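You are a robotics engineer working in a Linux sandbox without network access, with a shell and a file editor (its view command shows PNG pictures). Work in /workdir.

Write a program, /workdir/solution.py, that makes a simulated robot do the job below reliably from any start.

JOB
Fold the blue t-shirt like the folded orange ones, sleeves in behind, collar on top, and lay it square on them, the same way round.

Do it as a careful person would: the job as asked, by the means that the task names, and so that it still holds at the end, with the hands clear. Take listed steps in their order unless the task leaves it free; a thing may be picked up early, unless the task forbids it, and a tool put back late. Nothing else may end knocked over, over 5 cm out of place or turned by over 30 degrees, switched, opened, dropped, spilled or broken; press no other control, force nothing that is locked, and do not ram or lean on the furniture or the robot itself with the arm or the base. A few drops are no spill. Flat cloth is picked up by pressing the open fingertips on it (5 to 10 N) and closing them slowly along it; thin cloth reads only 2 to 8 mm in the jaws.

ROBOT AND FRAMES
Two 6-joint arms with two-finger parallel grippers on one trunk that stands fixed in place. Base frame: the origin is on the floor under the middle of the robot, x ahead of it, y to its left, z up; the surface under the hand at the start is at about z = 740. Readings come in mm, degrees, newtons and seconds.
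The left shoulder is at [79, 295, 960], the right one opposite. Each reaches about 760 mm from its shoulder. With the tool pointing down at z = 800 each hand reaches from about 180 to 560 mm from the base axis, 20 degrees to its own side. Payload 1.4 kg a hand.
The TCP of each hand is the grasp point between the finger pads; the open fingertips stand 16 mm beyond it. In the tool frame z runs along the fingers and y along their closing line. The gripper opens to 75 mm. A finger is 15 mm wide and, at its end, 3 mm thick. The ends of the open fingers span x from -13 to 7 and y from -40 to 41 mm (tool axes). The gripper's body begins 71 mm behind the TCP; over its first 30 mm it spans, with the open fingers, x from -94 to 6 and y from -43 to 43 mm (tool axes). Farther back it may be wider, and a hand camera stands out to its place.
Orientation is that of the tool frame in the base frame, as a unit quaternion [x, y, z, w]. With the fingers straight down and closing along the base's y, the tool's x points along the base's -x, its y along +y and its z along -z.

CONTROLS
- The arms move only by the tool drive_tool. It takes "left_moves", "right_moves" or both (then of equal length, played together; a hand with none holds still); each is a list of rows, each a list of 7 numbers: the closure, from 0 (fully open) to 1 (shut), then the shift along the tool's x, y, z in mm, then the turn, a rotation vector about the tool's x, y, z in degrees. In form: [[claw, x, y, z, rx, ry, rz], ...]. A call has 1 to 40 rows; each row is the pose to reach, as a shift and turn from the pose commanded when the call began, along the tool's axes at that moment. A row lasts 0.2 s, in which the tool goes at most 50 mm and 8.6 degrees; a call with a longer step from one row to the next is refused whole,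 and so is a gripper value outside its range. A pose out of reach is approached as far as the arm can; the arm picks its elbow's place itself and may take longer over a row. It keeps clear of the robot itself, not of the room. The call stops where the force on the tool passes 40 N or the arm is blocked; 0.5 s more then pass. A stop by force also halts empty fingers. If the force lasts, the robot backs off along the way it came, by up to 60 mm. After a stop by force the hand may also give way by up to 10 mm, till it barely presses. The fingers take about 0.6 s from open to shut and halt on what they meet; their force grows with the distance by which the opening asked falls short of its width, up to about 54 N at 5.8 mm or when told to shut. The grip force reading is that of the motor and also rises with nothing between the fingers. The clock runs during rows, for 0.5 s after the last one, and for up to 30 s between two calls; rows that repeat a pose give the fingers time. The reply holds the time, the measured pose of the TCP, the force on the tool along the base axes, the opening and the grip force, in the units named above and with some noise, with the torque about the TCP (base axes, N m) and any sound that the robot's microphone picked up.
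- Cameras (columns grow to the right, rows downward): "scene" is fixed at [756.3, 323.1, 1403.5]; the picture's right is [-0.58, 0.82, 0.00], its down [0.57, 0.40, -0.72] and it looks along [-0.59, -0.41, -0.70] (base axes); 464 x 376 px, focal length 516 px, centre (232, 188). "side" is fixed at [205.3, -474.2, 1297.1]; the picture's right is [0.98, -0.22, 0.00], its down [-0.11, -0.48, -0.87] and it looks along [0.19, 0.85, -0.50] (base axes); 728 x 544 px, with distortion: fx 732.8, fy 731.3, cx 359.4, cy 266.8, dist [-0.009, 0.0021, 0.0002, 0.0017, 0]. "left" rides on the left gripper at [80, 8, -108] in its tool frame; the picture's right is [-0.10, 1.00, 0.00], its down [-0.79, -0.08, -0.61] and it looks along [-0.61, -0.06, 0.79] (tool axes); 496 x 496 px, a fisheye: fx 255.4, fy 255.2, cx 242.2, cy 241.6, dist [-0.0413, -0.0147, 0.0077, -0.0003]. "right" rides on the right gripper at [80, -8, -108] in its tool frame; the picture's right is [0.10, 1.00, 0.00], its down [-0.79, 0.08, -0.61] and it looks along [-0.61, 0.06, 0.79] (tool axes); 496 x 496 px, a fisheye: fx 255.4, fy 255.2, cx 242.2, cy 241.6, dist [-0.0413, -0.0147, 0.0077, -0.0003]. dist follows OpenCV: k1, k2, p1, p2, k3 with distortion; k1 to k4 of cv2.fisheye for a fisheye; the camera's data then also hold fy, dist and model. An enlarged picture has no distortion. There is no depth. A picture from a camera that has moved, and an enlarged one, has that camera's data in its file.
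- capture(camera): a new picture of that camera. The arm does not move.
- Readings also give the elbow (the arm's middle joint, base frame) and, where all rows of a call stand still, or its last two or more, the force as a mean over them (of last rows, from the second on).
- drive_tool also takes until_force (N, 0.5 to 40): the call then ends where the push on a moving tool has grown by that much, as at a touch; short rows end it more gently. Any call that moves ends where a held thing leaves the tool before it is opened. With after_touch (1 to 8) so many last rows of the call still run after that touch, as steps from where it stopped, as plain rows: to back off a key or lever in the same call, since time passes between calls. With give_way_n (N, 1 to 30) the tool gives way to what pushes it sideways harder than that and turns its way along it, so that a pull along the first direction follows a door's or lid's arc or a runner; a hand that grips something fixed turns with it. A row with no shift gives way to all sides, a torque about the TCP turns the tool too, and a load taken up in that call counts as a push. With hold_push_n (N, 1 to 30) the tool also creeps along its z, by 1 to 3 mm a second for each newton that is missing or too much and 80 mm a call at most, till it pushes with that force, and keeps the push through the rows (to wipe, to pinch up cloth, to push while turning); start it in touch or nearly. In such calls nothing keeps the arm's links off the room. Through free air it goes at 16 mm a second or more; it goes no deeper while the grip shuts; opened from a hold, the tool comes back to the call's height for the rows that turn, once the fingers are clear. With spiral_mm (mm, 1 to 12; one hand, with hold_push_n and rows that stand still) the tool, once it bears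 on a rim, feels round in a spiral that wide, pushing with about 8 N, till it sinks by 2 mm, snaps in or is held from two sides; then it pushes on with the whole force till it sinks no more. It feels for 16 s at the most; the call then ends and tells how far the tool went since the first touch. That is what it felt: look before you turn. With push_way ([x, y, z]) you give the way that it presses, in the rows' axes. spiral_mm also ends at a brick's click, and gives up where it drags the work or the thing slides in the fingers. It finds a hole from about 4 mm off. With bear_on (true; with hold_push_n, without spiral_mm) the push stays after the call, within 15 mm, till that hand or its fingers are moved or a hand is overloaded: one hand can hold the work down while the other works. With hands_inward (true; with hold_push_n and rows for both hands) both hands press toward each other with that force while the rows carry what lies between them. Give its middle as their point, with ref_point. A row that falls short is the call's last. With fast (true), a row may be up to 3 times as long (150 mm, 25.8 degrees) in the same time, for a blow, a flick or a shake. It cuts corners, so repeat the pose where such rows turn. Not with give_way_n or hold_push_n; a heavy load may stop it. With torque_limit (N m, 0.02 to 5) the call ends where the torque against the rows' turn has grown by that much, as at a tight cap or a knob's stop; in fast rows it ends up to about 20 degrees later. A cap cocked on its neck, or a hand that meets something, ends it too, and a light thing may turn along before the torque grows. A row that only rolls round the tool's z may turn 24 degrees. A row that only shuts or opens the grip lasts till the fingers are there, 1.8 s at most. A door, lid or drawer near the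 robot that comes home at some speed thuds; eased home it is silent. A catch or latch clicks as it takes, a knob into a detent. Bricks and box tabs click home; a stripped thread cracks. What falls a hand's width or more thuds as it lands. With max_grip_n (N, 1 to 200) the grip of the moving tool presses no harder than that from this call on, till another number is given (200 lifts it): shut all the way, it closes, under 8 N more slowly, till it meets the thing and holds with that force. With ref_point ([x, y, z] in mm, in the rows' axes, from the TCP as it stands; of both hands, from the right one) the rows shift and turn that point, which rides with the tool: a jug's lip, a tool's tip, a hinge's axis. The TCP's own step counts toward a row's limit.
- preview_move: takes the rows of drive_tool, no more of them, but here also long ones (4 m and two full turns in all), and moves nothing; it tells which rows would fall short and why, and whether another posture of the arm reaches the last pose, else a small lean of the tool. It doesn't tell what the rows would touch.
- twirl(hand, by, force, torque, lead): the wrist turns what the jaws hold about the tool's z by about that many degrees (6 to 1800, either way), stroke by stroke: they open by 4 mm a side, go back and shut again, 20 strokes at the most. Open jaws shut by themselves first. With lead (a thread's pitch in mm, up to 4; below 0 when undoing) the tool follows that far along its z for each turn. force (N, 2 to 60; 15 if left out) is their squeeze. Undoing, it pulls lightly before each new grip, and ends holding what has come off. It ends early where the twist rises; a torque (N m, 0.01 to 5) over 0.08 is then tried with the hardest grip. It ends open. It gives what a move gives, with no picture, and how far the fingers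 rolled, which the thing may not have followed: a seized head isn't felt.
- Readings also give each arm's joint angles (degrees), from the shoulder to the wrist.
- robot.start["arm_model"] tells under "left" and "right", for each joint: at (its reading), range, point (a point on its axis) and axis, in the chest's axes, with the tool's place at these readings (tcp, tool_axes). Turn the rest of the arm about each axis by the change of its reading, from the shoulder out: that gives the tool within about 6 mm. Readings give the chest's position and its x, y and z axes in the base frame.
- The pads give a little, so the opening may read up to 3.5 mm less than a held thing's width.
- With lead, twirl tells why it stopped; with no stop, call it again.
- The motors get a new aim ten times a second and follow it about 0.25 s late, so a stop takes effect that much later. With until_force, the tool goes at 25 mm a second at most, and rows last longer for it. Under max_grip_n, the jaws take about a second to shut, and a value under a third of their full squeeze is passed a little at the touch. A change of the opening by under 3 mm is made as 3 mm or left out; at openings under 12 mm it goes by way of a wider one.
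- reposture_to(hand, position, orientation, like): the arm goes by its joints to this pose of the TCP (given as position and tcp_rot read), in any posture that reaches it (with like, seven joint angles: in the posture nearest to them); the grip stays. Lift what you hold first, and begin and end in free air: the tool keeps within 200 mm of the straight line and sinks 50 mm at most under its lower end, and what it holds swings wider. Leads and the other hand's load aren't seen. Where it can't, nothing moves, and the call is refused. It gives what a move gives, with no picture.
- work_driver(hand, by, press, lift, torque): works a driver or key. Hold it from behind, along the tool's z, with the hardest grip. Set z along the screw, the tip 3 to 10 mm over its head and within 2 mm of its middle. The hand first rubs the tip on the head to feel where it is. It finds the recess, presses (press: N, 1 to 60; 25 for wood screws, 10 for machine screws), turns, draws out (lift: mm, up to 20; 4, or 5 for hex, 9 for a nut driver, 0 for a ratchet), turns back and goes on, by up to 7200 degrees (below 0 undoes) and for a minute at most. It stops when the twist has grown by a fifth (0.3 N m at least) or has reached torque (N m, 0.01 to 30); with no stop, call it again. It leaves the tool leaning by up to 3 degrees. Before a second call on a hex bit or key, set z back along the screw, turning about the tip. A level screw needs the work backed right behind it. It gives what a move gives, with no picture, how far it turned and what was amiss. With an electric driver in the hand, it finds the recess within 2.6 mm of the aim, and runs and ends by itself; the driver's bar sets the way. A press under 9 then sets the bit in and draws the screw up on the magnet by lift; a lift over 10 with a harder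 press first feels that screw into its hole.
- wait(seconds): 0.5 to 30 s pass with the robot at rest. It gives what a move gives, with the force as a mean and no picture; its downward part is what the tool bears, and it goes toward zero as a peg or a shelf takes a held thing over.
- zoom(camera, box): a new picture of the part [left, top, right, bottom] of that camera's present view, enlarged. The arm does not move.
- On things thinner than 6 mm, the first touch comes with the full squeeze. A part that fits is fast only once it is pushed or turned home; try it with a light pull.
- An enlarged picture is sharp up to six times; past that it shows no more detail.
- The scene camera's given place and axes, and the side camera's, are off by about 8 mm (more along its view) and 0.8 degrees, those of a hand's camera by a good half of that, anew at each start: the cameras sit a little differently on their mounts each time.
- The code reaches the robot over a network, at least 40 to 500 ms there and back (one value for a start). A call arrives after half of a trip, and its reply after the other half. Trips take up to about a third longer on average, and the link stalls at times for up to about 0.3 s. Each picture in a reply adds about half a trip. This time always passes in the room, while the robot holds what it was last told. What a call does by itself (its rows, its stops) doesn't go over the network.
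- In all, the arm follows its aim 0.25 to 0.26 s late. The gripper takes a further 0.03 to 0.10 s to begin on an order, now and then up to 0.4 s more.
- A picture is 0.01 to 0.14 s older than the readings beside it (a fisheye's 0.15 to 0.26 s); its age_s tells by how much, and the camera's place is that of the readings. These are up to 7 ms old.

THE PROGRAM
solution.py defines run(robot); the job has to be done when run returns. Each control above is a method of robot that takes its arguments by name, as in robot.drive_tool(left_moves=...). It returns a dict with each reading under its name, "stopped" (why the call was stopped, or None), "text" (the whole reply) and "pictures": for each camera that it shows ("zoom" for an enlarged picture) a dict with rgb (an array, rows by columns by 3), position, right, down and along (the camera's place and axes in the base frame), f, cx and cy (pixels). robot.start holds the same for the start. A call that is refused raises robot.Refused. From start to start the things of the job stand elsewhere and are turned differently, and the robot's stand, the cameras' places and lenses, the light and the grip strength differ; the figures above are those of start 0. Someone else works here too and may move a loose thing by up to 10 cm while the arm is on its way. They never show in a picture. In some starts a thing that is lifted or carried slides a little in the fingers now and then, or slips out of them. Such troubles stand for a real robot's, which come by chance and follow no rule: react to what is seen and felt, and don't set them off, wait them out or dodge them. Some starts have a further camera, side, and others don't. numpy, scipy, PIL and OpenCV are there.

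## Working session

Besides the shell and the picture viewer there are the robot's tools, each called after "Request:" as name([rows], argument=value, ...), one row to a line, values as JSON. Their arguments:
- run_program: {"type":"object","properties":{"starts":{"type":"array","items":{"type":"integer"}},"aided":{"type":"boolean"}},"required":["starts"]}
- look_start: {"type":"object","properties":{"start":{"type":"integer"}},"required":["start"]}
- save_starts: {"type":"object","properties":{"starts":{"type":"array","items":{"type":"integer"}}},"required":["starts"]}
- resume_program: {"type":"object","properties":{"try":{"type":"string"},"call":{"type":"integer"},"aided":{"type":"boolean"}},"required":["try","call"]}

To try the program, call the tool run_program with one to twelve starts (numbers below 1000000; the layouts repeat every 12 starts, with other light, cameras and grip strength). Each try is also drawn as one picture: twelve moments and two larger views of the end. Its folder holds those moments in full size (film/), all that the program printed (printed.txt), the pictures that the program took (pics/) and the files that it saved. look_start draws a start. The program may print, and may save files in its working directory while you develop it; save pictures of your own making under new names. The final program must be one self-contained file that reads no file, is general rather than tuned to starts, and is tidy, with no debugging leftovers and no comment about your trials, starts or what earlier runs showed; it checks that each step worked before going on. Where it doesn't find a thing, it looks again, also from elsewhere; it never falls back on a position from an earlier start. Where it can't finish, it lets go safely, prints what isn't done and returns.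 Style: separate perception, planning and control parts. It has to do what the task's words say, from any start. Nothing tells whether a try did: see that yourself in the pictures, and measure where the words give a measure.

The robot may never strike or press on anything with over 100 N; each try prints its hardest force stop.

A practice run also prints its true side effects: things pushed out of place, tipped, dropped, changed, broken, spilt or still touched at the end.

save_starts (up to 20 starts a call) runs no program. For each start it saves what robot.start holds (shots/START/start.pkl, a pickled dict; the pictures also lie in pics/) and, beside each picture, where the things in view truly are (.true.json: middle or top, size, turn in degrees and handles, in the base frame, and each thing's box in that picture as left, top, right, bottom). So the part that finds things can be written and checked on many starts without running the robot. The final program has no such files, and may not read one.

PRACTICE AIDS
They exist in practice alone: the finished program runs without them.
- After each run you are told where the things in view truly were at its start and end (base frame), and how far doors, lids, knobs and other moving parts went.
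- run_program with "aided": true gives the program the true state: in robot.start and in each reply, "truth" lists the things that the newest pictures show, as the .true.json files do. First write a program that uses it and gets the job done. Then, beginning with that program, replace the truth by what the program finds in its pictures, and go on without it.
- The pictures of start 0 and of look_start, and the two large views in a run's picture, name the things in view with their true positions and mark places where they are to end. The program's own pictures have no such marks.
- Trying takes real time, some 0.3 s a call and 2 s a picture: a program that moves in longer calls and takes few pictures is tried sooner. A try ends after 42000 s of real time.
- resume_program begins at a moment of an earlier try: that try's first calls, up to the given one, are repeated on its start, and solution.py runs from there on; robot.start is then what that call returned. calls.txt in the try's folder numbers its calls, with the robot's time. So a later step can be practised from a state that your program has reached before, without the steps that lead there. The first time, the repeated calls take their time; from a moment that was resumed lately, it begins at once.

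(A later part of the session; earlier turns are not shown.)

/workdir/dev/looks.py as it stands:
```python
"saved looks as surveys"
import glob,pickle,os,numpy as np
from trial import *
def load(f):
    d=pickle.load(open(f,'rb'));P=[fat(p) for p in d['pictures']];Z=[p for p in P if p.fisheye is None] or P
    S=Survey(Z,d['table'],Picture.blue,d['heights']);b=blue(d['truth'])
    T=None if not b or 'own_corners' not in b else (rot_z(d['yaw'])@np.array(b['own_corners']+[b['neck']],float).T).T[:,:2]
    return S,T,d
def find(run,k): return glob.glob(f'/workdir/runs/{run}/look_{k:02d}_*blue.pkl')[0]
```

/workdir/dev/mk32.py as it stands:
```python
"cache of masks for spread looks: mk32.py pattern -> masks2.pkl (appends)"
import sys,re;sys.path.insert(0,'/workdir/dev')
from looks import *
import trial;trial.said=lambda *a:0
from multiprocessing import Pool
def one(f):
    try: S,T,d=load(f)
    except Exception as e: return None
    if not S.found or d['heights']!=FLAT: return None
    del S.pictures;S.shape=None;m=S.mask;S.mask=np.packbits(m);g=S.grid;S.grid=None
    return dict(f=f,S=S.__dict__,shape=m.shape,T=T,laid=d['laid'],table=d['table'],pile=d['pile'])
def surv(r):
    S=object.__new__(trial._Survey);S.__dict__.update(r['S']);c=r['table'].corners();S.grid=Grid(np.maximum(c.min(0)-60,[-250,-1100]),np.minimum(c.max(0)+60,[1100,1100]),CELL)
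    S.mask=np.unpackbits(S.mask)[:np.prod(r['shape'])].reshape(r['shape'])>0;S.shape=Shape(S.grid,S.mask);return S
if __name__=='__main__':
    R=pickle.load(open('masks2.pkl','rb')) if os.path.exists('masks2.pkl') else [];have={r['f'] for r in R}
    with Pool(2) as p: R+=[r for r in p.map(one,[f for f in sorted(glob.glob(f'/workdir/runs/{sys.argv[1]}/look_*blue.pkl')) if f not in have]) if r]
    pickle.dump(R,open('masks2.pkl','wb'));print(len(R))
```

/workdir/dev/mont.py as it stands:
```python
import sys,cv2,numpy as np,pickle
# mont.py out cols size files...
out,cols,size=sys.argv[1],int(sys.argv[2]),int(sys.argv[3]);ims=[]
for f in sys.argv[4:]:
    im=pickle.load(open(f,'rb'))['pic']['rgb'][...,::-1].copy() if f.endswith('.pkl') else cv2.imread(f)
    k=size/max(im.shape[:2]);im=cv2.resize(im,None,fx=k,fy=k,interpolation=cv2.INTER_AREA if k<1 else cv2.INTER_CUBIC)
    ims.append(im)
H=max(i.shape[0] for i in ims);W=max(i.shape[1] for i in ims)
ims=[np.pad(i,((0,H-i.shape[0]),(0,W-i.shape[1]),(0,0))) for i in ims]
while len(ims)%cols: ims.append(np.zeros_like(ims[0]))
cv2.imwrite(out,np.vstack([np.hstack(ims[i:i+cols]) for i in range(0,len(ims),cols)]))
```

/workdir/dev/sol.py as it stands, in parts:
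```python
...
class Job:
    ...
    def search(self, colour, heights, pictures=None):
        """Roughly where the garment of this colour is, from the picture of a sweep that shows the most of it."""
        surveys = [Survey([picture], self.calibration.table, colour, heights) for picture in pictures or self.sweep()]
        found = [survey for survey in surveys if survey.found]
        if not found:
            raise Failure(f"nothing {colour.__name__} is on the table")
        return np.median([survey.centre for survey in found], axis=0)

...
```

```bash
cd /workdir/runs; cat > ../dev/short.py <<'E'
"one line per step: short.py run starts..."
import sys,re
for st in sys.argv[2:]:
    print('==',st);line=''
    for l in open(f'/workdir/runs/{sys.argv[1]}_start{st}/log.txt'):
        if not l.startswith('>> '): continue
        l=l[3:].strip();w=l.split()
        if w[0]=='STEP':
            if line: print(line)
            line=f'{w[3]} {w[1]}'
        elif w[0]=='LOOK' and 'blue' in w[1]: line+=f' #{w[1][:2]}'
        elif w[0]=='lie' and ' fit' not in line: line+=f' fit{w[2]}{"U" if w[-1]=="True" else "d"}'
        elif w[0]=='HOLD': line+=f' {w[1][:4]} {w[2]} r{w[4]} g{w[6]} '+re.search(r'\] \S+ (-?\d+)',l).group(1)
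        elif w[0]=='pinch': line+=' P'+'/'.join(re.findall(r'\], ([\d.]+)\)',l))
        elif w[0]=='taut': line+=f' ->{w[-1]}'
        elif w[0].endswith('_flaw'): line+=f' {w[0][:-5]} {w[1]} '+re.search(r'w (\[.*?\])',l).group(1).replace(', ',' ')+' '+l[l.index('out'):]
        elif w[0]=='PRINT': line+=' !'+' '.join(w[1:])[:70]
        elif w[0] in('tow','shove','DONE','TIMEOUT','FAILED','NO'): line+=' '+' '.join(w[:1 if w[0] in('tow','shove') else 6])
    print(line)
E
python3 ../dev/short.py 033 60 61 62 63 66 67
```

```text
== 60
28 spread #02 fit302d outl 7.3 r0 g170 385 P3.0/7.5 ->168
44 spread #03 fit343d outl 5.5 r0 g311 385 P7.5/4.6 ->326
58 spread #04 fit146U outl 5.3 r0 g293 385 P4.8/8.3 ->306
74 spread #05 fit291d outl 6.2 r0 g188 385 P4.5/5.0 ->179
90 spread #06 fit257U outl 6.0 r0 g203 385 P3.7/6.2 ->325
108 spread #07 fit460d outl 4.3 r0 g417 385 P8.0/3.8 ->433
122 spread #08 fit697d outl 3.5 r0 g279 385 P5.6/8.5 ->319
138 spread #09 fit353d outl 5.7 r0 g307 385 P7.5/5.4 ->358
154 spread #10 fit397d outl 5.0 r0 g284 385 P5.8/7.0 ->288
168 spread #11 fit339d outl 5.6 r0 g338 385 P4.6/11.4 ->331
182 spread #12 fit607d seam 4.3 r0 g324 407 P3.5/7.0 ->341
196 spread #13 fit630U fold 1.7 r0 g383 -371 P3.5/4.6 ->444
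212 tuck #14 fit918U !flaws [ 0.3 0.1 0.3 0.3 0.2 0. -0. ] 104 101 P4.6/3.8
222 halve #15 strip 0.38 [200 199 192 188 191] out 7 fill 0.94 print [71, -4] P5.4/7.2
232 stack #16 packet 2.37 [169 209 246 264 229] out 28 fill 0.77 print [-41, -30] TIMEOUT
== 61
28 spread #02 fit310d outl 7.2 r0 g171 385 P4.3/6.8 ->165
44 spread #03 fit192U outl 5.9 r0 g275 385 P5.4/5.6 ->325
60 spread #04 fit520d seam 3.6 r0 g343 407 P4.0/3.6 ->415
76 spread #05 fit673U fold 0.3 r0 g403 -371 P3.6/3.4
88 tuck #06 fit712U !flaws [ 0.4 0.6 0.1 0.4 0.3 0.1 -0.7] 116 99 P5.4/3.1
98 halve #07 strip 0.39 [200 187 181 182 195] out 9 fill 0.92 print [74, -6] P7.6/3.2
108 stack #08 packet 2.47 [180 207 232 270 281] out 26 fill 0.78 print [-52, -12]
114 spread fit-22U outl 7.2 r0 g236 385 P8.8/5.2 ->278
124 spread #09 fit315d outl 6.0 r0 g227 385 P11.2/4.3 ->207
138 spread #10 fit243d outl 6.6 r0 g189 385 P5.0/7.6 ->316
156 spread #11 fit332d outl 5.8 r0 g406 385 P5.0/4.7 ->521
174 spread #12 fit247d outl 5.5 r2 g197 385 P39.8/40.5 !spread: left hand would fall short: row 18 (row 18: the arm would meet
183 spread #13 fit258d outl 4.3 r0 g424 385 P5.0/6.1 ->489
199 spread #14 fit489U outl 3.1 r1 g263 385 P3.6/4.3 ->335
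215 spread #15 fit337U outl 5.7 r0 g265 385 P6.3/6.3 ->275 TIMEOUT
== 62
28 spread #02 fit289d outl 7.2 r0 g171 385 P2.7/8.0 ->161
44 spread #03 fit176U outl 5.6 r0 g371 385 P6.6/5.4 ->432
60 spread #04 fit491U outl 4.6 r0 g437 385 P7.1/7.1 ->496
76 spread #05 fit334U outl 3.1 r0 g269 385 P7.0/5.4 ->369
94 spread #06 fit379U outl 3.2 r0 g301 385 P3.4/6.6 ->364
110 spread #07 fit606d seam 3.0 r1 g356 -407 P1.7/3.2 ->427
126 spread #08 fit386U fold 3.0 r0 g390 371 P4.6/3.4 ->449
142 tuck #09 fit804U !flaws [0.6 2.1 0.4 0.3 0.3 0. 0.2] 52 91
148 spread fit804U fold 0.0 r0 g413 -346 P3.6/4.8
154 tuck #10 fit474U !flaws [ 0.7 0.2 0.1 0.8 0.8 0.3 -0.7] 98 98 P4.1/3.6
164 halve #11 strip 0.96 [203 191 192 193 206] out 6 fill 0.94 print [75, -24] P6.3/3.2
176 stack #12 packet 1.79 [224 231 237 259 188] out 17 fill 0.84 print [-52, 24]
182 spread fit162U outl 7.7 r2 g174 385 P6.1/6.5 ->162 NO ROOM point 12/50 L3 -1.0 !stack: the arms have no room for this move
190 stack #13 packet 2.1 [102 153 176 208 222] out 31 fill 0.69 print [-33, -27]
196 spread fit4U outl 7.4 r0 g179 385 P5.4/8.8 ->185
204 spread #14 fit397d outl 5.4 r0 g318 385 P4.2/3.6 ->364
220 spread #15 fit217U outl 5.6 r0 g283 385 P7.1/4.2 ->381 TIMEOUT
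== 63
28 spread #02 fit299d outl 7.1 r0 g175 350 P3.3/7.5 ->405
50 spread #03 fit240U outl 5.7 r0 g281 350 P5.7/7.5 ->459
70 spread #04 fit439d outl 4.2 r0 g410 350 P4.5/8.4 ->483
86 spread #05 fit262d outl 4.5 r1 g172 350 P5.4/7.5 NO ROOM point 17/22 L3 -19.7 !spread: the arms have no room for this move
96 spread #06 fit350d outl 6.2 r1 g287 350 P3.6/5.1 ->284
110 spread #07 fit476d outl 4.5 r1 g333 350 P2.4/6.9 ->343
124 spread #08 fit445d outl 4.8 r0 g400 350 P4.5/6.6 ->468
140 spread #09 fit626d outl 3.9 r0 g279 350 P3.9/5.1 ->379
158 spread #10 fit333U outl 5.9 r0 g321 350 P7.8/8.7 ->363
176 spread #11 fit341U outl 6.1 r0 g209 350 P6.9/4.8 ->225
190 spread #12 fit353d outl 5.9 r0 g432 350 P9.0/3.6 ->404
206 spread #13 fit511d outl 4.4 r0 g204 350 P3.9/4.2 ->324
224 spread #14 fit375U outl 3.0 r0 g332 350 P3.9/7.2 ->372 TIMEOUT
== 66
28 spread #02 fit297d outl 7.1 r0 g173 350 P5.0/7.2 ->398
50 spread #03 fit181U outl 5.4 r0 g188 350 P6.6/5.5 ->168
64 spread #04 fit287d outl 6.0 r0 g188 350 P4.2/4.7 ->364
84 spread #05 fit603U fold 2.2 r0 g379 -346 P3.1/4.3 ->443
100 tuck #06 fit636U !flaws [0.3 2.7 0.3 0.5 0.8 0.1 0.1] 38 102
106 spread fit636U fold 0.2 r0 g412 371 P5.0/7.9
112 tuck #07 fit594U !flaws [ 0.4 2.6 0.2 0.6 0.6 0.1 -0.2] 39 100
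118 spread fit594U fold 0.2 r0 g413 -321 P3.9/4.1
124 tuck #08 fit593U !flaws [ 1.1 2.3 0. 0.6 1.2 0.2 -0.4] 47 98
130 spread fit593U fold 0.3 r0 g413 371 P4.3/5.0
136 tuck #09 fit560U !flaws [ 0.9 2.2 1.1 0.4 0.6 0.1 -0.2] 48 80
142 spread fit560U fold 0.4 r0 g411 -346 P3.9/3.6
148 tuck #10 fit564U !flaws [ 0.8 1.7 0.6 0.7 0.9 0.1 -0.5] 60 107
154 spread fit564U fold 0.9 r0 g402 371 P6.0/5.2 ->443
164 tuck #11 fit730U !flaws [0.4 1.3 0.4 0.3 0.5 0.1 0. ] 70 103
170 spread fit730U fold 0.1 r0 g412 -321 P6.0/4.2
176 tuck #12 fit633U !flaws [ 0.8 2.3 0.2 0.5 0.9 0.2 -0.1] 46 100
182 spread fit633U fold 0.2 r0 g411 371 P5.8/6.8
188 tuck #13 fit753U !flaws [0.7 1.6 0.2 0.3 0.5 0.1 0.5] 63 93
194 spread fit753U fold 0.1 r0 g412 -321 P3.5/3.3
200 tuck #14 fit642U !flaws [ 0.7 1.9 0.1 0.5 0.6 0.2 -0.1] 56 99
206 spread fit642U fold 0.3 r0 g413 371 P4.4/7.2
212 tuck #15 fit801U !flaws [0.6 1.2 0.1 0.3 0.4 0. 0.2] 73 95
218 spread fit801U fold 0.1 r0 g410 -346 P3.5/3.9
224 tuck #16 fit693U !flaws [ 0.8 1.3 0.7 0.4 0.5 0.1 -0.1] 72 109
230 spread fit693U fold 0.1 r0 g412 371 P4.6/5.6
236 tuck #17 fit821U !flaws [0.7 0.8 0.1 0.3 0.4 0. 0.2] 83 98 P3.3/4.8
246 halve #18 strip 0.37 [205 192 182 180 192] out 9 fill 0.91 print [60, -8] P7.7/6.0
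258 stack #19 packet 2.52 [210 234 266 282 237] out 21 fill 0.83 print [-52, -15] TIMEOUT
== 67
28 spread #02 fit293d outl 7.2 r0 g172 385 P4.6/7.3 ->171
44 spread #03 fit268U outl 5.8 r0 g286 385 P6.3/6.6 ->460
64 spread #04 fit392d outl 4.4 r0 g425 385 P5.0/6.9 ->436
78 spread #05 fit437d outl 4.7 r1 g287 385 P3.6/7.3 ->277
92 spread #06 fit464U outl 3.5 r0 g310 385 P5.0/4.3 ->368
108 spread #07 fit517d seam 0.8 r0 g388 407 P5.0/3.6 ->438
124 spread #08 fit655U fold 0.5 r0 g405 -371 P3.6/4.0
136 tuck #09 fit816U !flaws [1.4 0.4 0. 0.5 0.1 0. 0.4] 111 97
142 spread fit816U fold 0.1 r0 g416 371 P3.3/3.6
148 tuck #10 fit763U !flaws [0.5 0.8 0.4 0.5 0. 0. 0.4] 122 91 P3.0/3.6
158 halve #11 strip 0.57 [214 196 194 195 198] out 11 fill 0.9 print [64, 12] P7.6/8.2
170 stack #12 packet 2.36 [203 242 272 275 258] out 13 fill 0.84 print [-50, 4]
176 spread fit25U outl 7.3 r2 g153 385 P8.6/7.3 ->141 TIMEOUT
```

```bash
cd /workdir/runs; python3 ../dev/short.py 033 69 70 71 49 51 64; cd ../dev; python3 mk32.py '033*'
```

```text
== 69
28 spread #02 fit304d outl 7.1 r0 g172 385 P4.6/8.2 ->389
50 spread #03 fit558U outl 4.4 r0 g417 385 P4.0/4.2 ->462
66 spread #04 fit724U outl 2.4 r0 g304 385 P5.9/5.3 ->314
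80 spread #05 fit364d seam 4.8 r0 g370 -407 P3.4/3.2 ->424
96 spread #06 fit766U fold 0.2 r0 g417 371 P4.0/4.6
108 tuck #07 fit913U !flaws [0.6 0.3 0.4 0.2 0.2 0. 0.2] 109 90 P3.4/3.4
118 halve #08 strip 0.56 [198 189 177 182 182] out 10 fill 0.91 print [70, -6] P5.1/7.8
130 stack #09 packet 2.43 [202 242 266 277 222] out 15 fill 0.82 print [-39, -18]
136 spread fit87U outl 7.4 r0 g233 385 P7.2/6.5 ->454
152 spread #10 fit104U outl 4.3 r0 g302 385 P6.8/6.5 ->318
166 spread #11 fit297d outl 5.9 r0 g396 385 P6.5/6.3 ->448
182 spread #12 fit247d outl 4.7 r0 g268 385 P6.7/5.7 ->364
200 spread #13 fit425d outl 3.7 r0 g277 385 P2.3/4.6 ->275 TIMEOUT
== 70
28 spread #02 fit288d outl 7.2 r0 g171 385 P4.0/9.4 ->392
50 spread #03 fit499U outl 4.3 r0 g445 385 P4.6/4.0 ->497
66 spread #04 fit693U outl 3.8 r1 g268 385 P4.2/7.9 ->320
82 spread #05 fit517U outl 3.3 r0 g330 385 P6.0/5.4 ->344
96 spread #06 fit612d seam 1.5 r0 g372 407 P4.2/3.9 ->422
112 spread #07 fit677U fold 0.6 r0 g412 -371 P3.4/4.3
124 tuck #08 fit770U !flaws [ 0.3 0.6 0.3 0.3 0.1 0.2 -0.3] 117 92 P3.4/3.4
134 halve #09 strip 0.43 [195 194 184 181 191] out 10 fill 0.91 print [75, 3] P40.4/39.9 !halve: right hand would fall short: row 18 (row 18: the arm would meet
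143 halve #10 strip 0.48 [197 194 183 184 189] out 11 fill 0.92 print [75, 3] P75.0/74.8 !halve: right hand would fall short: row 18 (row 18: the arm would meet
152 spread #11 fit204U outl 6.7 r0 g414 385 P5.8/5.5 ->429
166 spread #12 fit512d seam 1.1 r0 g394 407 P4.8/3.9 ->412
180 spread #13 fit559U fold 0.5 r0 g418 -371 P5.0/4.0
192 tuck #14 fit722U !flaws [0.8 0.6 2. 0.5 0.2 0.1 0.2] 115 65
198 spread fit722U fold 0.2 r0 g414 371 P3.3/5.1
204 tuck #15 fit565U !flaws [0.5 0.1 0.8 0.3 0.2 0.3 0.3] 100 85 P3.4/3.3
214 halve #16 strip 0.67 [199 189 178 188 193] out 13 fill 0.91 print [72, 17] P7.3/6.5
226 stack #17 packet 1.67 [205 230 248 267 216] out 18 fill 0.83 print [-30, 12]
232 spread fit29U outl 7.7 r2 g126 385 P10.0/8.8 ->103 NO ROOM point 38/70 R3 -15.5 !stack: the arms have no room for this move
240 stack #18 TIMEOUT
== 71
28 spread #02 fit300d outl 7.2 r0 g171 385 P3.9/7.8 ->397
50 spread #03 fit609U outl 4.1 r0 g428 385 P4.2/3.6 ->444
64 spread #04 fit574U outl 3.6 r1 g284 385 P6.1/6.6 ->325
80 spread #05 fit349U outl 5.3 r0 g296 385 P5.1/6.3 ->307
94 spread #06 fit423d seam 3.1 r0 g369 407 P3.7/3.2 ->423
110 spread #07 fit581U fold 0.5 r0 g409 -371 P4.6/5.4
122 tuck #08 fit851U !flaws [ 0.7 0. 1.2 0.8 0.1 0. -0. ] 101 77
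128 spread fit851U fold 0.0 r0 g415 371 P3.6/3.6
134 tuck #09 fit664U !flaws [0.3 0.9 0.6 0.5 0.2 0.1 0.5] 123 88 P3.6/3.4
144 halve #10 strip 0.83 [202 184 181 185 189] out 10 fill 0.92 print [69, 21] P5.4/5.1
156 stack #11 packet 3.09 [206 236 267 292 234] out 20 fill 0.82 print [-42, 7]
162 spread fit125U outl 7.5 r0 g246 385 P8.5/5.6 ->259
170 spread #12 fit332d outl 6.1 r0 g244 385 P4.8/3.9 ->263
184 spread #13 fit341U outl 5.4 r0 g343 385 P6.0/6.6 ->400
200 spread #14 fit301U outl 5.5 r0 g256 385 P5.4/3.7 ->270
214 spread #15 fit153U outl 5.3 r0 g346 385 P4.9/5.3 ->358 TIMEOUT
== 49
28 spread #02 fit316d outl 7.1 r0 g173 385 P5.1/8.1 ->164
42 spread #03 fit322U outl 6.3 r0 g219 385 P6.0/6.9 ->322
60 spread #04 fit592d outl 3.3 r0 g295 385 P5.7/5.4 ->341
78 spread #05 fit442d outl 5.0 r0 g392 385 P5.7/8.1 ->408 NO ROOM point 41/45 Rbody -0.2 !spread: the arms have no room for this move
92 spread #06 fit559d outl 6.1 r1 g344 385 P4.8/6.3 ->402
108 spread #07 fit424d outl 5.6 r0 g329 385 P4.8/6.0 ->347
122 spread #08 fit337U outl 5.7 r0 g365 385 P9.0/4.2 ->382
136 spread #09 fit309d outl 6.3 r0 g175 385 P8.7/4.5 ->165
150 spread #10 fit169U outl 5.7 r0 g256 385 P4.5/5.1 ->309
166 spread #11 fit397d seam 4.0 r0 g356 418 P4.8/6.0 ->423
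182 spread #12 fit527U fold 1.6 r0 g394 -371 P4.8/4.8 ->436
198 tuck #13 fit479U !flaws [0.4 0.1 0.4 0.4 0.5 0.4 0. ] 99 90 P3.3/4.2
208 halve #14 strip 1.38 [202 186 164 164 177] out 23 fill 0.85 print [73, 20]
214 spread fit87U outl 6.6 r0 g412 385 P5.7/6.0 ->426 NO ROOM point 41/45 Rbody -0.9 !halve: the arms have no room for this move
222 halve #15 strip 4.5 [116 154 146 131 67] out 11 fill 0.78 print [46, 14] TIMEOUT
== 51
28 spread #02 fit296d outl 7.1 r0 g172 350 P3.6/7.3 ->396
50 spread #03 fit187U outl 5.5 r0 g273 350 P3.6/4.2 ->319
66 spread #04 fit613d outl 5.2 r0 g272 350 P6.3/5.9 ->280
80 spread #05 fit385d outl 4.0 r0 g299 350 P5.5/4.0 ->371
96 spread #06 fit403U outl 5.5 r1 g417 350 P6.7/3.8 ->539
114 spread #07 fit144d outl 3.8 r0 g392 350 P5.2/4.0 ->459
130 spread #08 fit434d outl 3.9 r0 g451 350 P5.5/42.6 !spread: a pinch came up empty
140 spread #09 fit360d outl 4.1 r0 g455 350 P6.3/39.5 !spread: a pinch came up empty
150 spread #10 fit359d outl 4.0 r0 g454 350 P6.1/3.1 ->563
168 spread #11 fit123d outl 4.4 r0 g407 350 P4.4/4.2 ->463
184 spread #12 fit465d outl 3.1 r0 g260 350 P4.8/6.1 ->324
200 spread #13 fit494d seam 2.3 r0 g367 407 P4.6/4.4 ->405
216 spread #14 fit80U outl 4.7 r0 g308 350 P3.6/4.2 ->361
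232 spread #15 fit358d seam 3.3 r0 g375 418 P3.1/4.4 ->441
248 spread #16 fit267U outl 5.2 r0 g337 350 P3.6/6.9 ->340 TIMEOUT
== 64
60 spread #04 fit302d NO HOLD
66 fetch P10.1
72 spread #05 fit347d NO HOLD
78 fetch P5.8
84 spread #06 fit510d outl 6.6 r1 g313 350 P3.2/5.3 ->356
100 spread #07 fit-93U outl 5.0 r0 g339 350 P3.9/3.2 ->393
116 spread #08 fit423d seam 5.6 r2 g340 357 P3.2/4.4 ->403
132 spread #09 fit287U outl 5.6 r1 g304 350 P6.4/6.2 ->309
146 spread #10 fit383U outl 5.3 r0 g219 350 P5.1/5.1 ->215
160 spread #11 fit-18U outl 5.9 r1 g216 350 P5.3/6.4 ->234
174 spread #12 fit285d outl 6.3 r2 g153 350 P6.2/3.9 ->154
188 spread #13 fit-165U outl 6.3 r1 g154 350 P4.8/7.1 ->201
204 spread #14 fit386d outl 5.9 r1 g332 350 P3.5/8.5 ->384
220 spread #15 fit354d outl 5.2 r0 g300 350 P3.7/4.4 ->410
238 spread #16 fit4U outl 6.2 r0 g251 350 P2.8/4.4 ->360
256 spread #17 fit396d outl 6.6 r2 g326 350 P7.4/6.4 ->387 TIMEOUT
307
```

```bash
cd /workdir/runs; python3 ../dev/mont.py /tmp/m.png 4 480 033_start60/top_16* 033_start61/top_08* 033_start62/top_12* 033_start66/top_19* 033_start67/top_12* 033_start69/top_09* 033_start70/top_17* 033_start71/top_11*; for s in 60 61 62 66 67 69 70 71; do grep -A1 '>> packet lay' 033_start$s/log.txt >/dev/null; grep '>> ' 033_start$s/log.txt | grep -B3 -A1 'packet lay' | grep -v 'box\|strip_flaw' | tail -3 | cut -c1-200; done; grep '>> ' 032_start38/log.txt | grep -B3 -A1 'packet lay'
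```

```text
>> frame c[444, 101] a69.6 L457 W192
>> packet lay [320, 260] 15.0 238 0.9 [-110, -60]
>> pinch ('l', [381, 113, -40, 45], 'err', [2, -4, 4], 5.4) ('r', [500, 69, 10, 30], 'err', [-3, 6, 0], 7.2)
>> frame c[440, 39] a64.8 L459 W186
>> packet lay [340, 260] 5.0 238 1.0 [-100, 80]
>> pinch ('l', [382, 55, -35, 45], 'err', [1, -2, 4], 7.6) ('r', [488, 5, 145, 5], 'err', [-2, 2, 0], 3.2)
>> frame c[446, 34] a-72.9 L459 W195
>> packet lay [360, 260] 10.0 238 0.8 [-60, 110]
>> pinch ('l', [505, 62, -133, 5], 'err', [-2, 1, -3], 6.3) ('r', [381, 24, 37, 40], 'err', [5, 2, 7], 3.2)
>> frame c[425, 2] a79.4 L469 W188
>> packet lay [360, 240] 5.0 238 0.9 [-110, 60]
>> pinch ('l', [367, 7, -31, 40], 'err', [9, 2, 7], 7.7) ('r', [486, -15, 139, 15], 'err', [-2, -3, 0], 6.0)
>> frame c[420, 3] a-78.3 L467 W194
>> packet lay [360, 280] 5.0 238 0.8 [-70, 110]
>> pinch ('l', [483, 23, -148, 0], 'err', [-2, 1, 3], 7.6) ('r', [354, -4, 32, 45], 'err', [5, -4, 5], 8.2)
>> frame c[430, 44] a-79.7 L459 W182
>> packet lay [380, 160] 5.0 238 0.9 [-60, 100]
>> pinch ('l', [484, 64, -140, 5], 'err', [-3, 2, -1], 5.1) ('r', [374, 44, 20, 45], 'err', [1, 5, 6], 7.8)
>> frame c[403, 64] a-81.9 L458 W186
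>> packet lay [380, 180] 20.0 238 1.1 [-60, 110]
>> pinch ('l', [457, 82, -142, 0], 'err', [3, 0, 1], 7.3) ('r', [341, 66, 28, 45], 'err', [1, 4, 7], 6.5)
>> frame c[411, 107] a-80.5 L461 W185
>> packet lay [320, 260] 10.0 238 0.9 [-60, 90]
>> pinch ('l', [469, 127, -141, 0], 'err', [-1, 3, 0], 5.4) ('r', [352, 108, 9, 35], 'err', [1, -1, 6], 5.1)
>> box c[431, 17] a74.0 L453 W194 ragged 11 -6
>> frame c[432, 23] a74.0 L464 W194
>> strip_flaw 0.6 w [207, 194, 194, 189, 195] bounds [[-237, -104], [228, 103]] out 9 fill 0.93 print [75, 4]
>> packet lay [360, 180] 20.0 238 0.9 [-110, 70]
>> pinch ('l', [378, 29, -36, 45], 'err', [4, -1, 4], 8.5) ('r', [486, -2, 144, 10], 'err', [0, -1, -3], 6.8)
```

View /tmp/m.png

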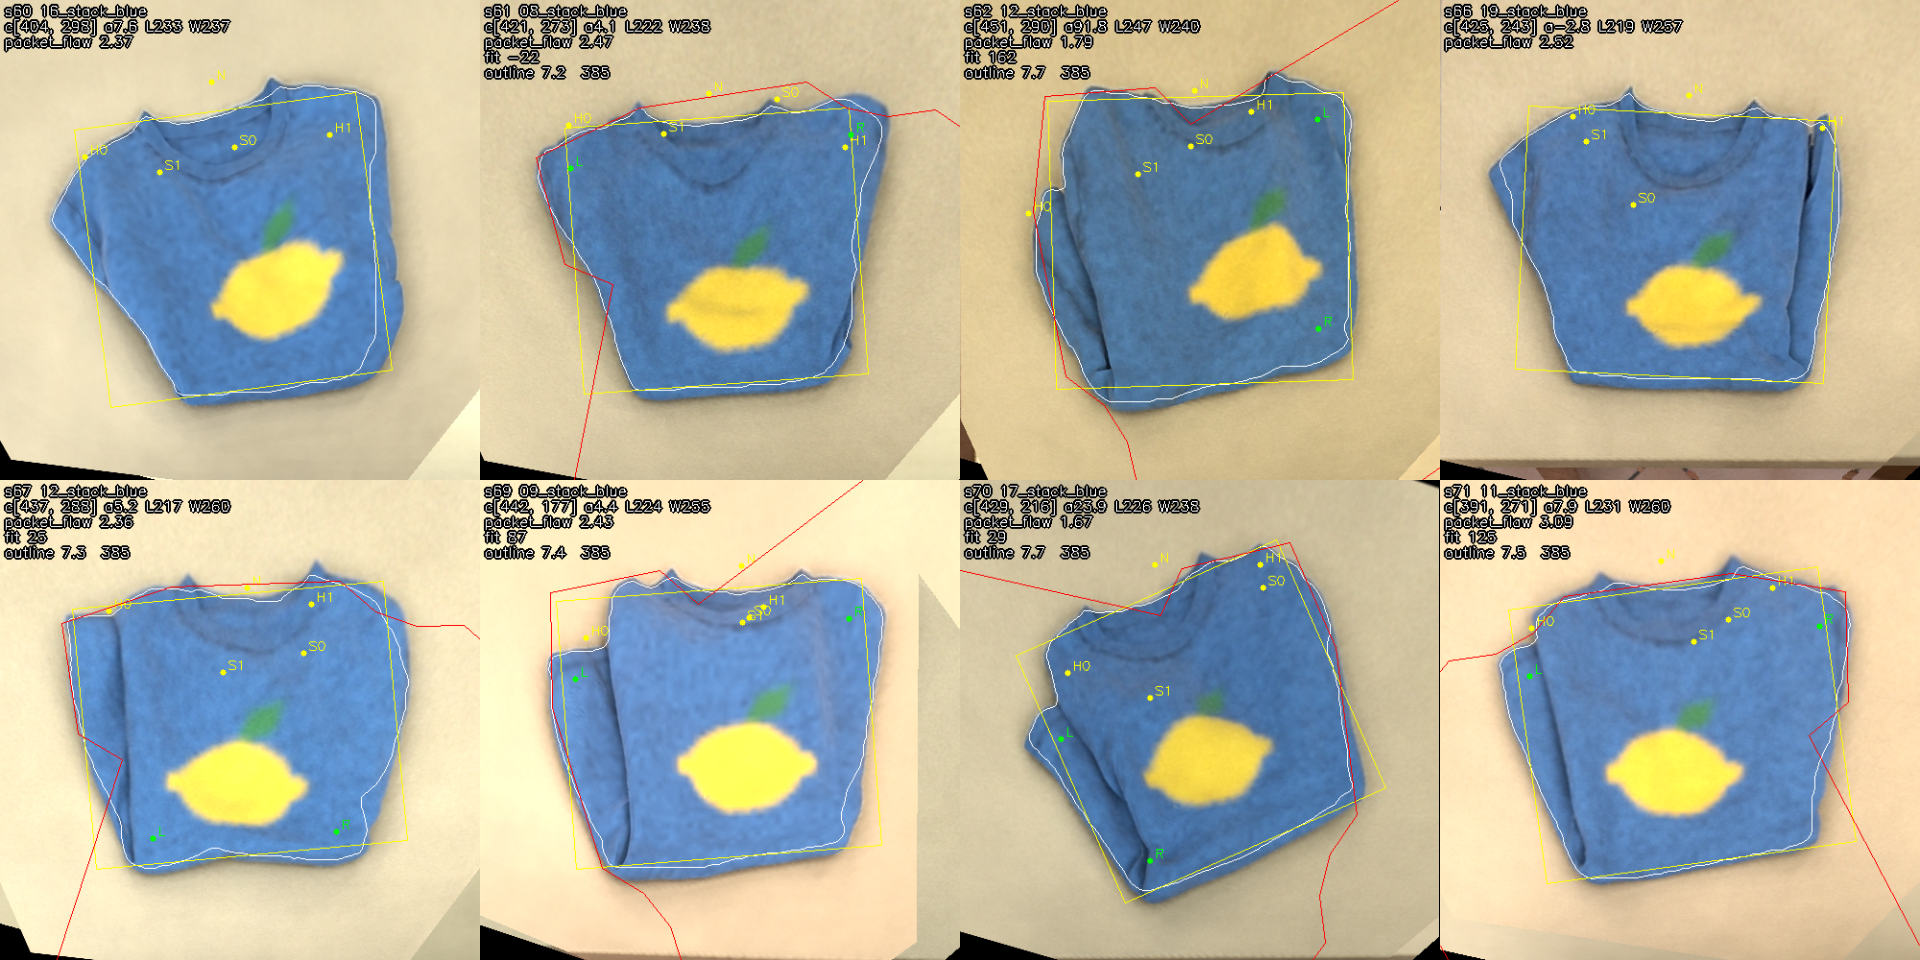

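```bash
cd /workdir/dev; cat exp_m1.py snaps.py rows.py dbg.py; ls ../runs/029_start35/state* ../runs/031_start35/state*; for r in 022 024 029 031; do grep '>> pinch\|packet lay\|>> frame\|>> box\|packet_flaw' ../runs/${r}_start35/log.txt | head -12 | cut -c1-170; echo; done
```

```text
from trial import *
def snap(job,tag,at,half=190):
    ims=[]
    for cam in('scene','side'):
        if cam not in job.fixed:
            try: job.fixed[cam]=job.robot.r.capture(camera=cam)['pictures'][cam];job.robot.n+=1
            except Exception: job.fixed[cam]=None
        d=job.fixed[cam]
        if d is None: continue
        l=np.array([d[k] for k in('right','down','along')])@(np.array(at)-d['position']);c=l[:2]/l[2]*d['f']+[d['cx'],d['cy']];H,W=d['rgb'].shape[:2];h=min(half/l[2]*d['f'],H/2-1);c=np.clip(c,h,[W-1-h,H-1-h])
        r=job.robot.r.zoom(camera=cam,box=[int(v) for v in(*(c-h),*(c+h))]);job.robot.n+=1;ims.append(cv2.resize(np.asarray(r['pictures']['zoom']['rgb'])[...,::-1],(400,400)))
        b=blue(r.get('truth'))
    cv2.imwrite(f'snap_{job.robot.n}_{tag}.png',np.hstack(ims))
    if b: P=np.array(b['own_corners']);said('SNAP',tag,'HH',round(norm(P[0]-P[1])),'SS',round(norm(P[2]-P[3])),b['own_corners'],b['neck'])
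class M1(Trial):
    fixed={}
    def set_down(s): raise Timeout
    def halve(s):
        s.store('halve');s.step='halve';survey=s.look_at_shirt(FOLDED);strip=survey.box(survey.print_centre-survey.centre)
        middle=strip.point(strip.local(survey.outline)[:,0].max()-FOLDED_LENGTH,0);across=left_of(strip.along);e=survey.shape.stretch(middle,across);said('waist',e[1]-e[0]);e=e.mean()+np.array([-66,66])
        poses,lay=s.planner.halving(Span.between(*(middle+e[::-1,None]*across)),strip.width+15,s.arms.row);held=Span.held_by(poses)
        s.pinch(poses,NARROW)
        with s.arms.route() as r: add_carry(r,lay.span.moved(lay.travel,-6),HALF_HANG+40,BRISK,HALF_HANG-10)
        said('held',[s.arms.opening(h) for h in HANDS],norm(s.arms.pose('left')[:3]-s.arms.pose('right')[:3]))
        snap(s,'hang',at_height(lay.span.moved(lay.travel).middle,130))
        with s.arms.route() as r: add_lay(r,lay.span,lay.travel,HALF_HANG,15)
        s.whereabouts=lay.span.moved(HALF_HANG/2).middle;s.store('stack');s.step='stack';S=s.look_at_shirt(FOLDED);S.frame(S.centre-S.print_centre);snap(s,'laid',at_height(S.centre,10))
import cv2,glob,sys,numpy as np
c=[]
for run in sys.argv[1:]:
    a=[cv2.imread(f) for f in sorted(glob.glob(f'/workdir/runs/{run}/snap*'))];t=[cv2.resize(cv2.imread(f),(400,400)) for f in sorted(glob.glob(f'/workdir/runs/{run}/top*blue*'))[-4:]]
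    c+=[x[:,i:i+400] for x in a for i in range(0,x.shape[1],400)]+t
while len(c)%4:c.append(c[0]*0)
cv2.imwrite('/tmp/m.png',np.vstack([np.hstack(c[i:i+4]) for i in range(0,len(c),4)]))
"""rows.py run call : true poses commanded in that drive call"""
import sys;sys.path.insert(0,'/workdir/dev')
from fake import *
import glob
def calls(run):
    f=open(f'/workdir/runs/{run}/calls.pkl','rb');out=[]
    while True:
        try: out.append(pickle.load(f))
        except EOFError: return out
if __name__=='__main__':
    run=sys.argv[1];C=pickle.load(open(sorted(glob.glob(f'/workdir/runs/{run}/state*'))[0],'rb'))['calibration'];cs=[c for c in calls(run) if c[1]=='drive_tool']
    for (n0,_,_,r0),(n,_,kw,r) in zip(cs,cs[1:]):
        if str(n) not in sys.argv[2:]: continue
        print('call',n,kw.get('fast'),r['stopped'])
        for i in range(len(kw['left_moves'])):
            P=[]
            for h in HANDS:
                R0=Rotation.from_quat(r0[h+'_tcp_rot']).as_matrix();row=kw[h+'_moves'][i];P.append(C.true_pose(h,frame_joints(h,r0[h+'_position']+R0@row[1:4],R0@rot_vector(row[4:]))))
            print(i+1,np.round(P[0]),np.round(P[1]),'gap',round(norm(P[0][:3]-P[1][:3])),round(bearing(P[0][:2]-P[1][:2])))
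        P=[C.true_pose(h,np.delete(r[h+'_joint angles'],2)) for h in HANDS];print('end',np.round(P[0]),np.round(P[1]),round(norm(P[0][:3]-P[1][:3])))
"""development wrapper: logs every call and saves pictures"""
import sys,os,time,pickle,traceback
sys.path.insert(0,'/workdir/dev')
import numpy as np
np.set_printoptions(precision=1,suppress=True,linewidth=200)
LOG=None
def log(*a):
    global LOG
    if LOG is None: LOG=open('log.txt','a')
    print(*a,file=LOG,flush=True)
def start_no(): return int(os.getcwd().split('start')[-1].split('_')[0])
def blue(truth):
    for t in truth or []:
        if t['name'].startswith('blue'): return t
class Spy:
    def __init__(s,robot):
        s.r=robot;s.start=robot.start;s.Refused=robot.Refused;s.n=0;s.last=robot.start;s.truth=robot.start.get('truth');s.t0=time.time();s.tag='';s.seen=[]
    def __getattr__(s,name):
        def call(**kw):
            t=time.time();r=getattr(s.r,name)(**kw);s.n+=1
            if name=='preview_move':
                if 'every row' not in r['text']: log('PREVIEW',r['text'])
                return r
            s.seen=r.get('truth') or s.seen
            if blue(r.get('truth')): s.truth=r['truth']
            if name in('capture','zoom'):
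                pic=dict(r['pictures']['zoom' if name=='zoom' else kw['camera']])
                pickle.dump({'pic':pic,'cam':kw['camera'],'read':{k:v for k,v in s.last.items() if k not in('pictures','arm_model')},'truth':r.get('truth')},open(f"shot_{s.n:03d}_{kw['camera']}{'_z' if name=='zoom' else ''}.pkl",'wb'))
                log(f"#{s.n} {name} {kw['camera']} real={time.time()-t:.0f}")
            else:
                if 'time_s' in r: s.last=r
                pickle.dump((s.n,name,kw,{k:v for k,v in r.items() if k!='pictures'}),open('calls.pkl','ab'))
                n=max([len(v) for k,v in kw.items() if k.endswith('_moves')]+[0])
                log(f"#{s.n} {name} t={r.get('time_s')} real={time.time()-t:.0f}/{time.time()-s.t0:.0f} rows={n}",{k:v for k,v in kw.items() if not k.endswith('_moves')} or '',
                    *[f"{h[0].upper()} {np.round(r[h+'_position']).astype(int).tolist()} F{np.round(r[h+'_force']).astype(int).tolist()} w{r[h+'_grip_width']}" for h in('left','right') if h+'_position' in r],r.get('stopped') or '')
                extra=[l for l in r['text'].split('\n') if l and not l.startswith(('left_','right_','time_s','chest','left joints','right joints','truth'))]
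                if extra: log('    TEXT',' | '.join(extra)[:400])
            return r
        return call
def draw(S,name,marks=(),polys=(),half=380):
    """top view mosaic: robot at the bottom, its left on the left"""
    import cv2,sol
    c=S.centre if S.found else np.array([450,50.]);g=sol.Grid(c-half,c+half,1.5);best=np.full(g.shape,-1e9);im=np.zeros((*g.shape,3),np.float32)
    for p in S.pictures:
        px=g.pixels(p,sol.CLOTH_Z);ok=sol.sample(~sol.grow(sol.shrink(p.robot(),2),4),px)>.9
        w=np.where(ok,-sol.norm(g.points-p.position[:2])*(1 if p.fisheye is not None else .5),-1e8);u=w>best;im[u]=sol.sample(p.rgb,px)[u];best[u]=w[u]
    im=np.clip(im*1.25,0,255).astype(np.uint8)[...,::-1].copy()
    T=lambda P:(g.shape[0]-1-g.to_cells(P)[...,::-1]).astype(np.int32)
    im=im.transpose(1,0,2)[::-1,::-1].copy()
    if S.found: cv2.polylines(im,[T(S.outline)],True,(255,255,255),1)
    for P in polys: cv2.polylines(im,[T(np.asarray(P))],True,(0,0,255),1)
    for p,t,col in marks:
        q=tuple(map(int,T(np.asarray(p)[:2])));cv2.circle(im,q,4,col,-1);cv2.putText(im,t,(q[0]+5,q[1]-3),0,.5,col,1)
    if name: cv2.imwrite(name,im)
    return im
../runs/029_start35/state_127_tuck.pkl
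../runs/029_start35/state_137_halve.pkl
../runs/029_start35/state_149_stack.pkl
../runs/029_start35/state_155_spread.pkl
../runs/031_start35/state_137_halve.pkl
../runs/031_start35/state_149_stack.pkl
../runs/031_start35/state_155_spread.pkl
>> pinch ('l', [463, 335, -84, 0], 'err', [6, -2, -2], 3.8) ('r', [517, -70, 86, 20], 'err', [3, 2, -3], 3.7)
>> box c[417, 120] a-83.6 L449 W187 ragged 11 -9
>> packet lay [320, 280] -20.0 238 1.2 [80, 100]
>> pinch ('l', [498, 136, -4, 5], 'err', [0, 1, -1], 3.8) ('r', [335, 118, 16, 30], 'err', [2, -7, 1], 4.1)
>> box c[408, 265] a-19.1 L221 W231 ragged 19 -30
>> frame c[414, 263] a-19.1 L232 W231
>> box c[409, 263] a-19.0 L223 W236 ragged 18 -30
>> frame c[414, 262] a-19.0 L233 W236
>> box c[409, 263] a-18.8 L223 W236 ragged 19 -32
>> frame c[414, 262] a-18.8 L233 W236
>> box c[408, 264] a-18.9 L221 W233 ragged 19 -31
>> frame c[414, 262] a-18.9 L232 W233

>> box c[415, 118] a-84.5 L447 W197 ragged 15 -10
>> packet lay [320, 300] -20.0 238 1.2 [90, 90]
>> pinch ('l', [478, 132, 6, 0], 'err', [2, 0, -1], 6.2) ('r', [347, 119, 6, 35], 'err', [-2, 2, 2], 6.5)
>> box c[400, 278] a71.6 L190 W225 ragged 29 -93
>> frame c[402, 285] a71.6 L206 W225

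>> pinch ('l', [488, 343, -85, 0], 'err', [3, -1, -3], 4.3) ('r', [508, -78, -85, 0], 'err', [3, 0, -5], 3.7)
>> box c[420, 123] a-86.3 L454 W201 ragged 11 -10
>> frame c[420, 118] a-86.3 L463 W201
>> packet lay [340, 220] 15.0 238 0.6 [90, 90]
>> pinch ('l', [471, 130, 4, 0], 'err', [1, 0, -1], 5.0) ('r', [360, 123, 4, 45], 'err', [0, 4, 3], 5.0)
>> box c[423, 247] a12.0 L232 W228 ragged 26 -20
>> frame c[429, 248] a12.0 L245 W228
>> packet_flaw 2.84 w [209, 215, 236, 257, 217] bounds [[-126, -124], [122, 139]] out 26 fill 0.82 print [-36, 5]

>> box c[419, 121] a-86.2 L454 W200 ragged 12 -11
>> frame c[420, 116] a-86.2 L464 W200
>> packet lay [380, 220] 10.0 238 0.5 [80, 100]
>> pinch ('l', [480, 129, -6, 0], 'err', [1, -1, -1], 4.6) ('r', [349, 120, 14, 40], 'err', [1, 0, 3], 5.8)
>> box c[464, 235] a7.0 L229 W225 ragged 14 -17
>> frame c[469, 236] a7.0 L239 W225
>> packet_flaw 2.2 w [201, 213, 226, 238, 242] bounds [[-124, -126], [119, 123]] out 14 fill 0.86 print [-40, 15]
```

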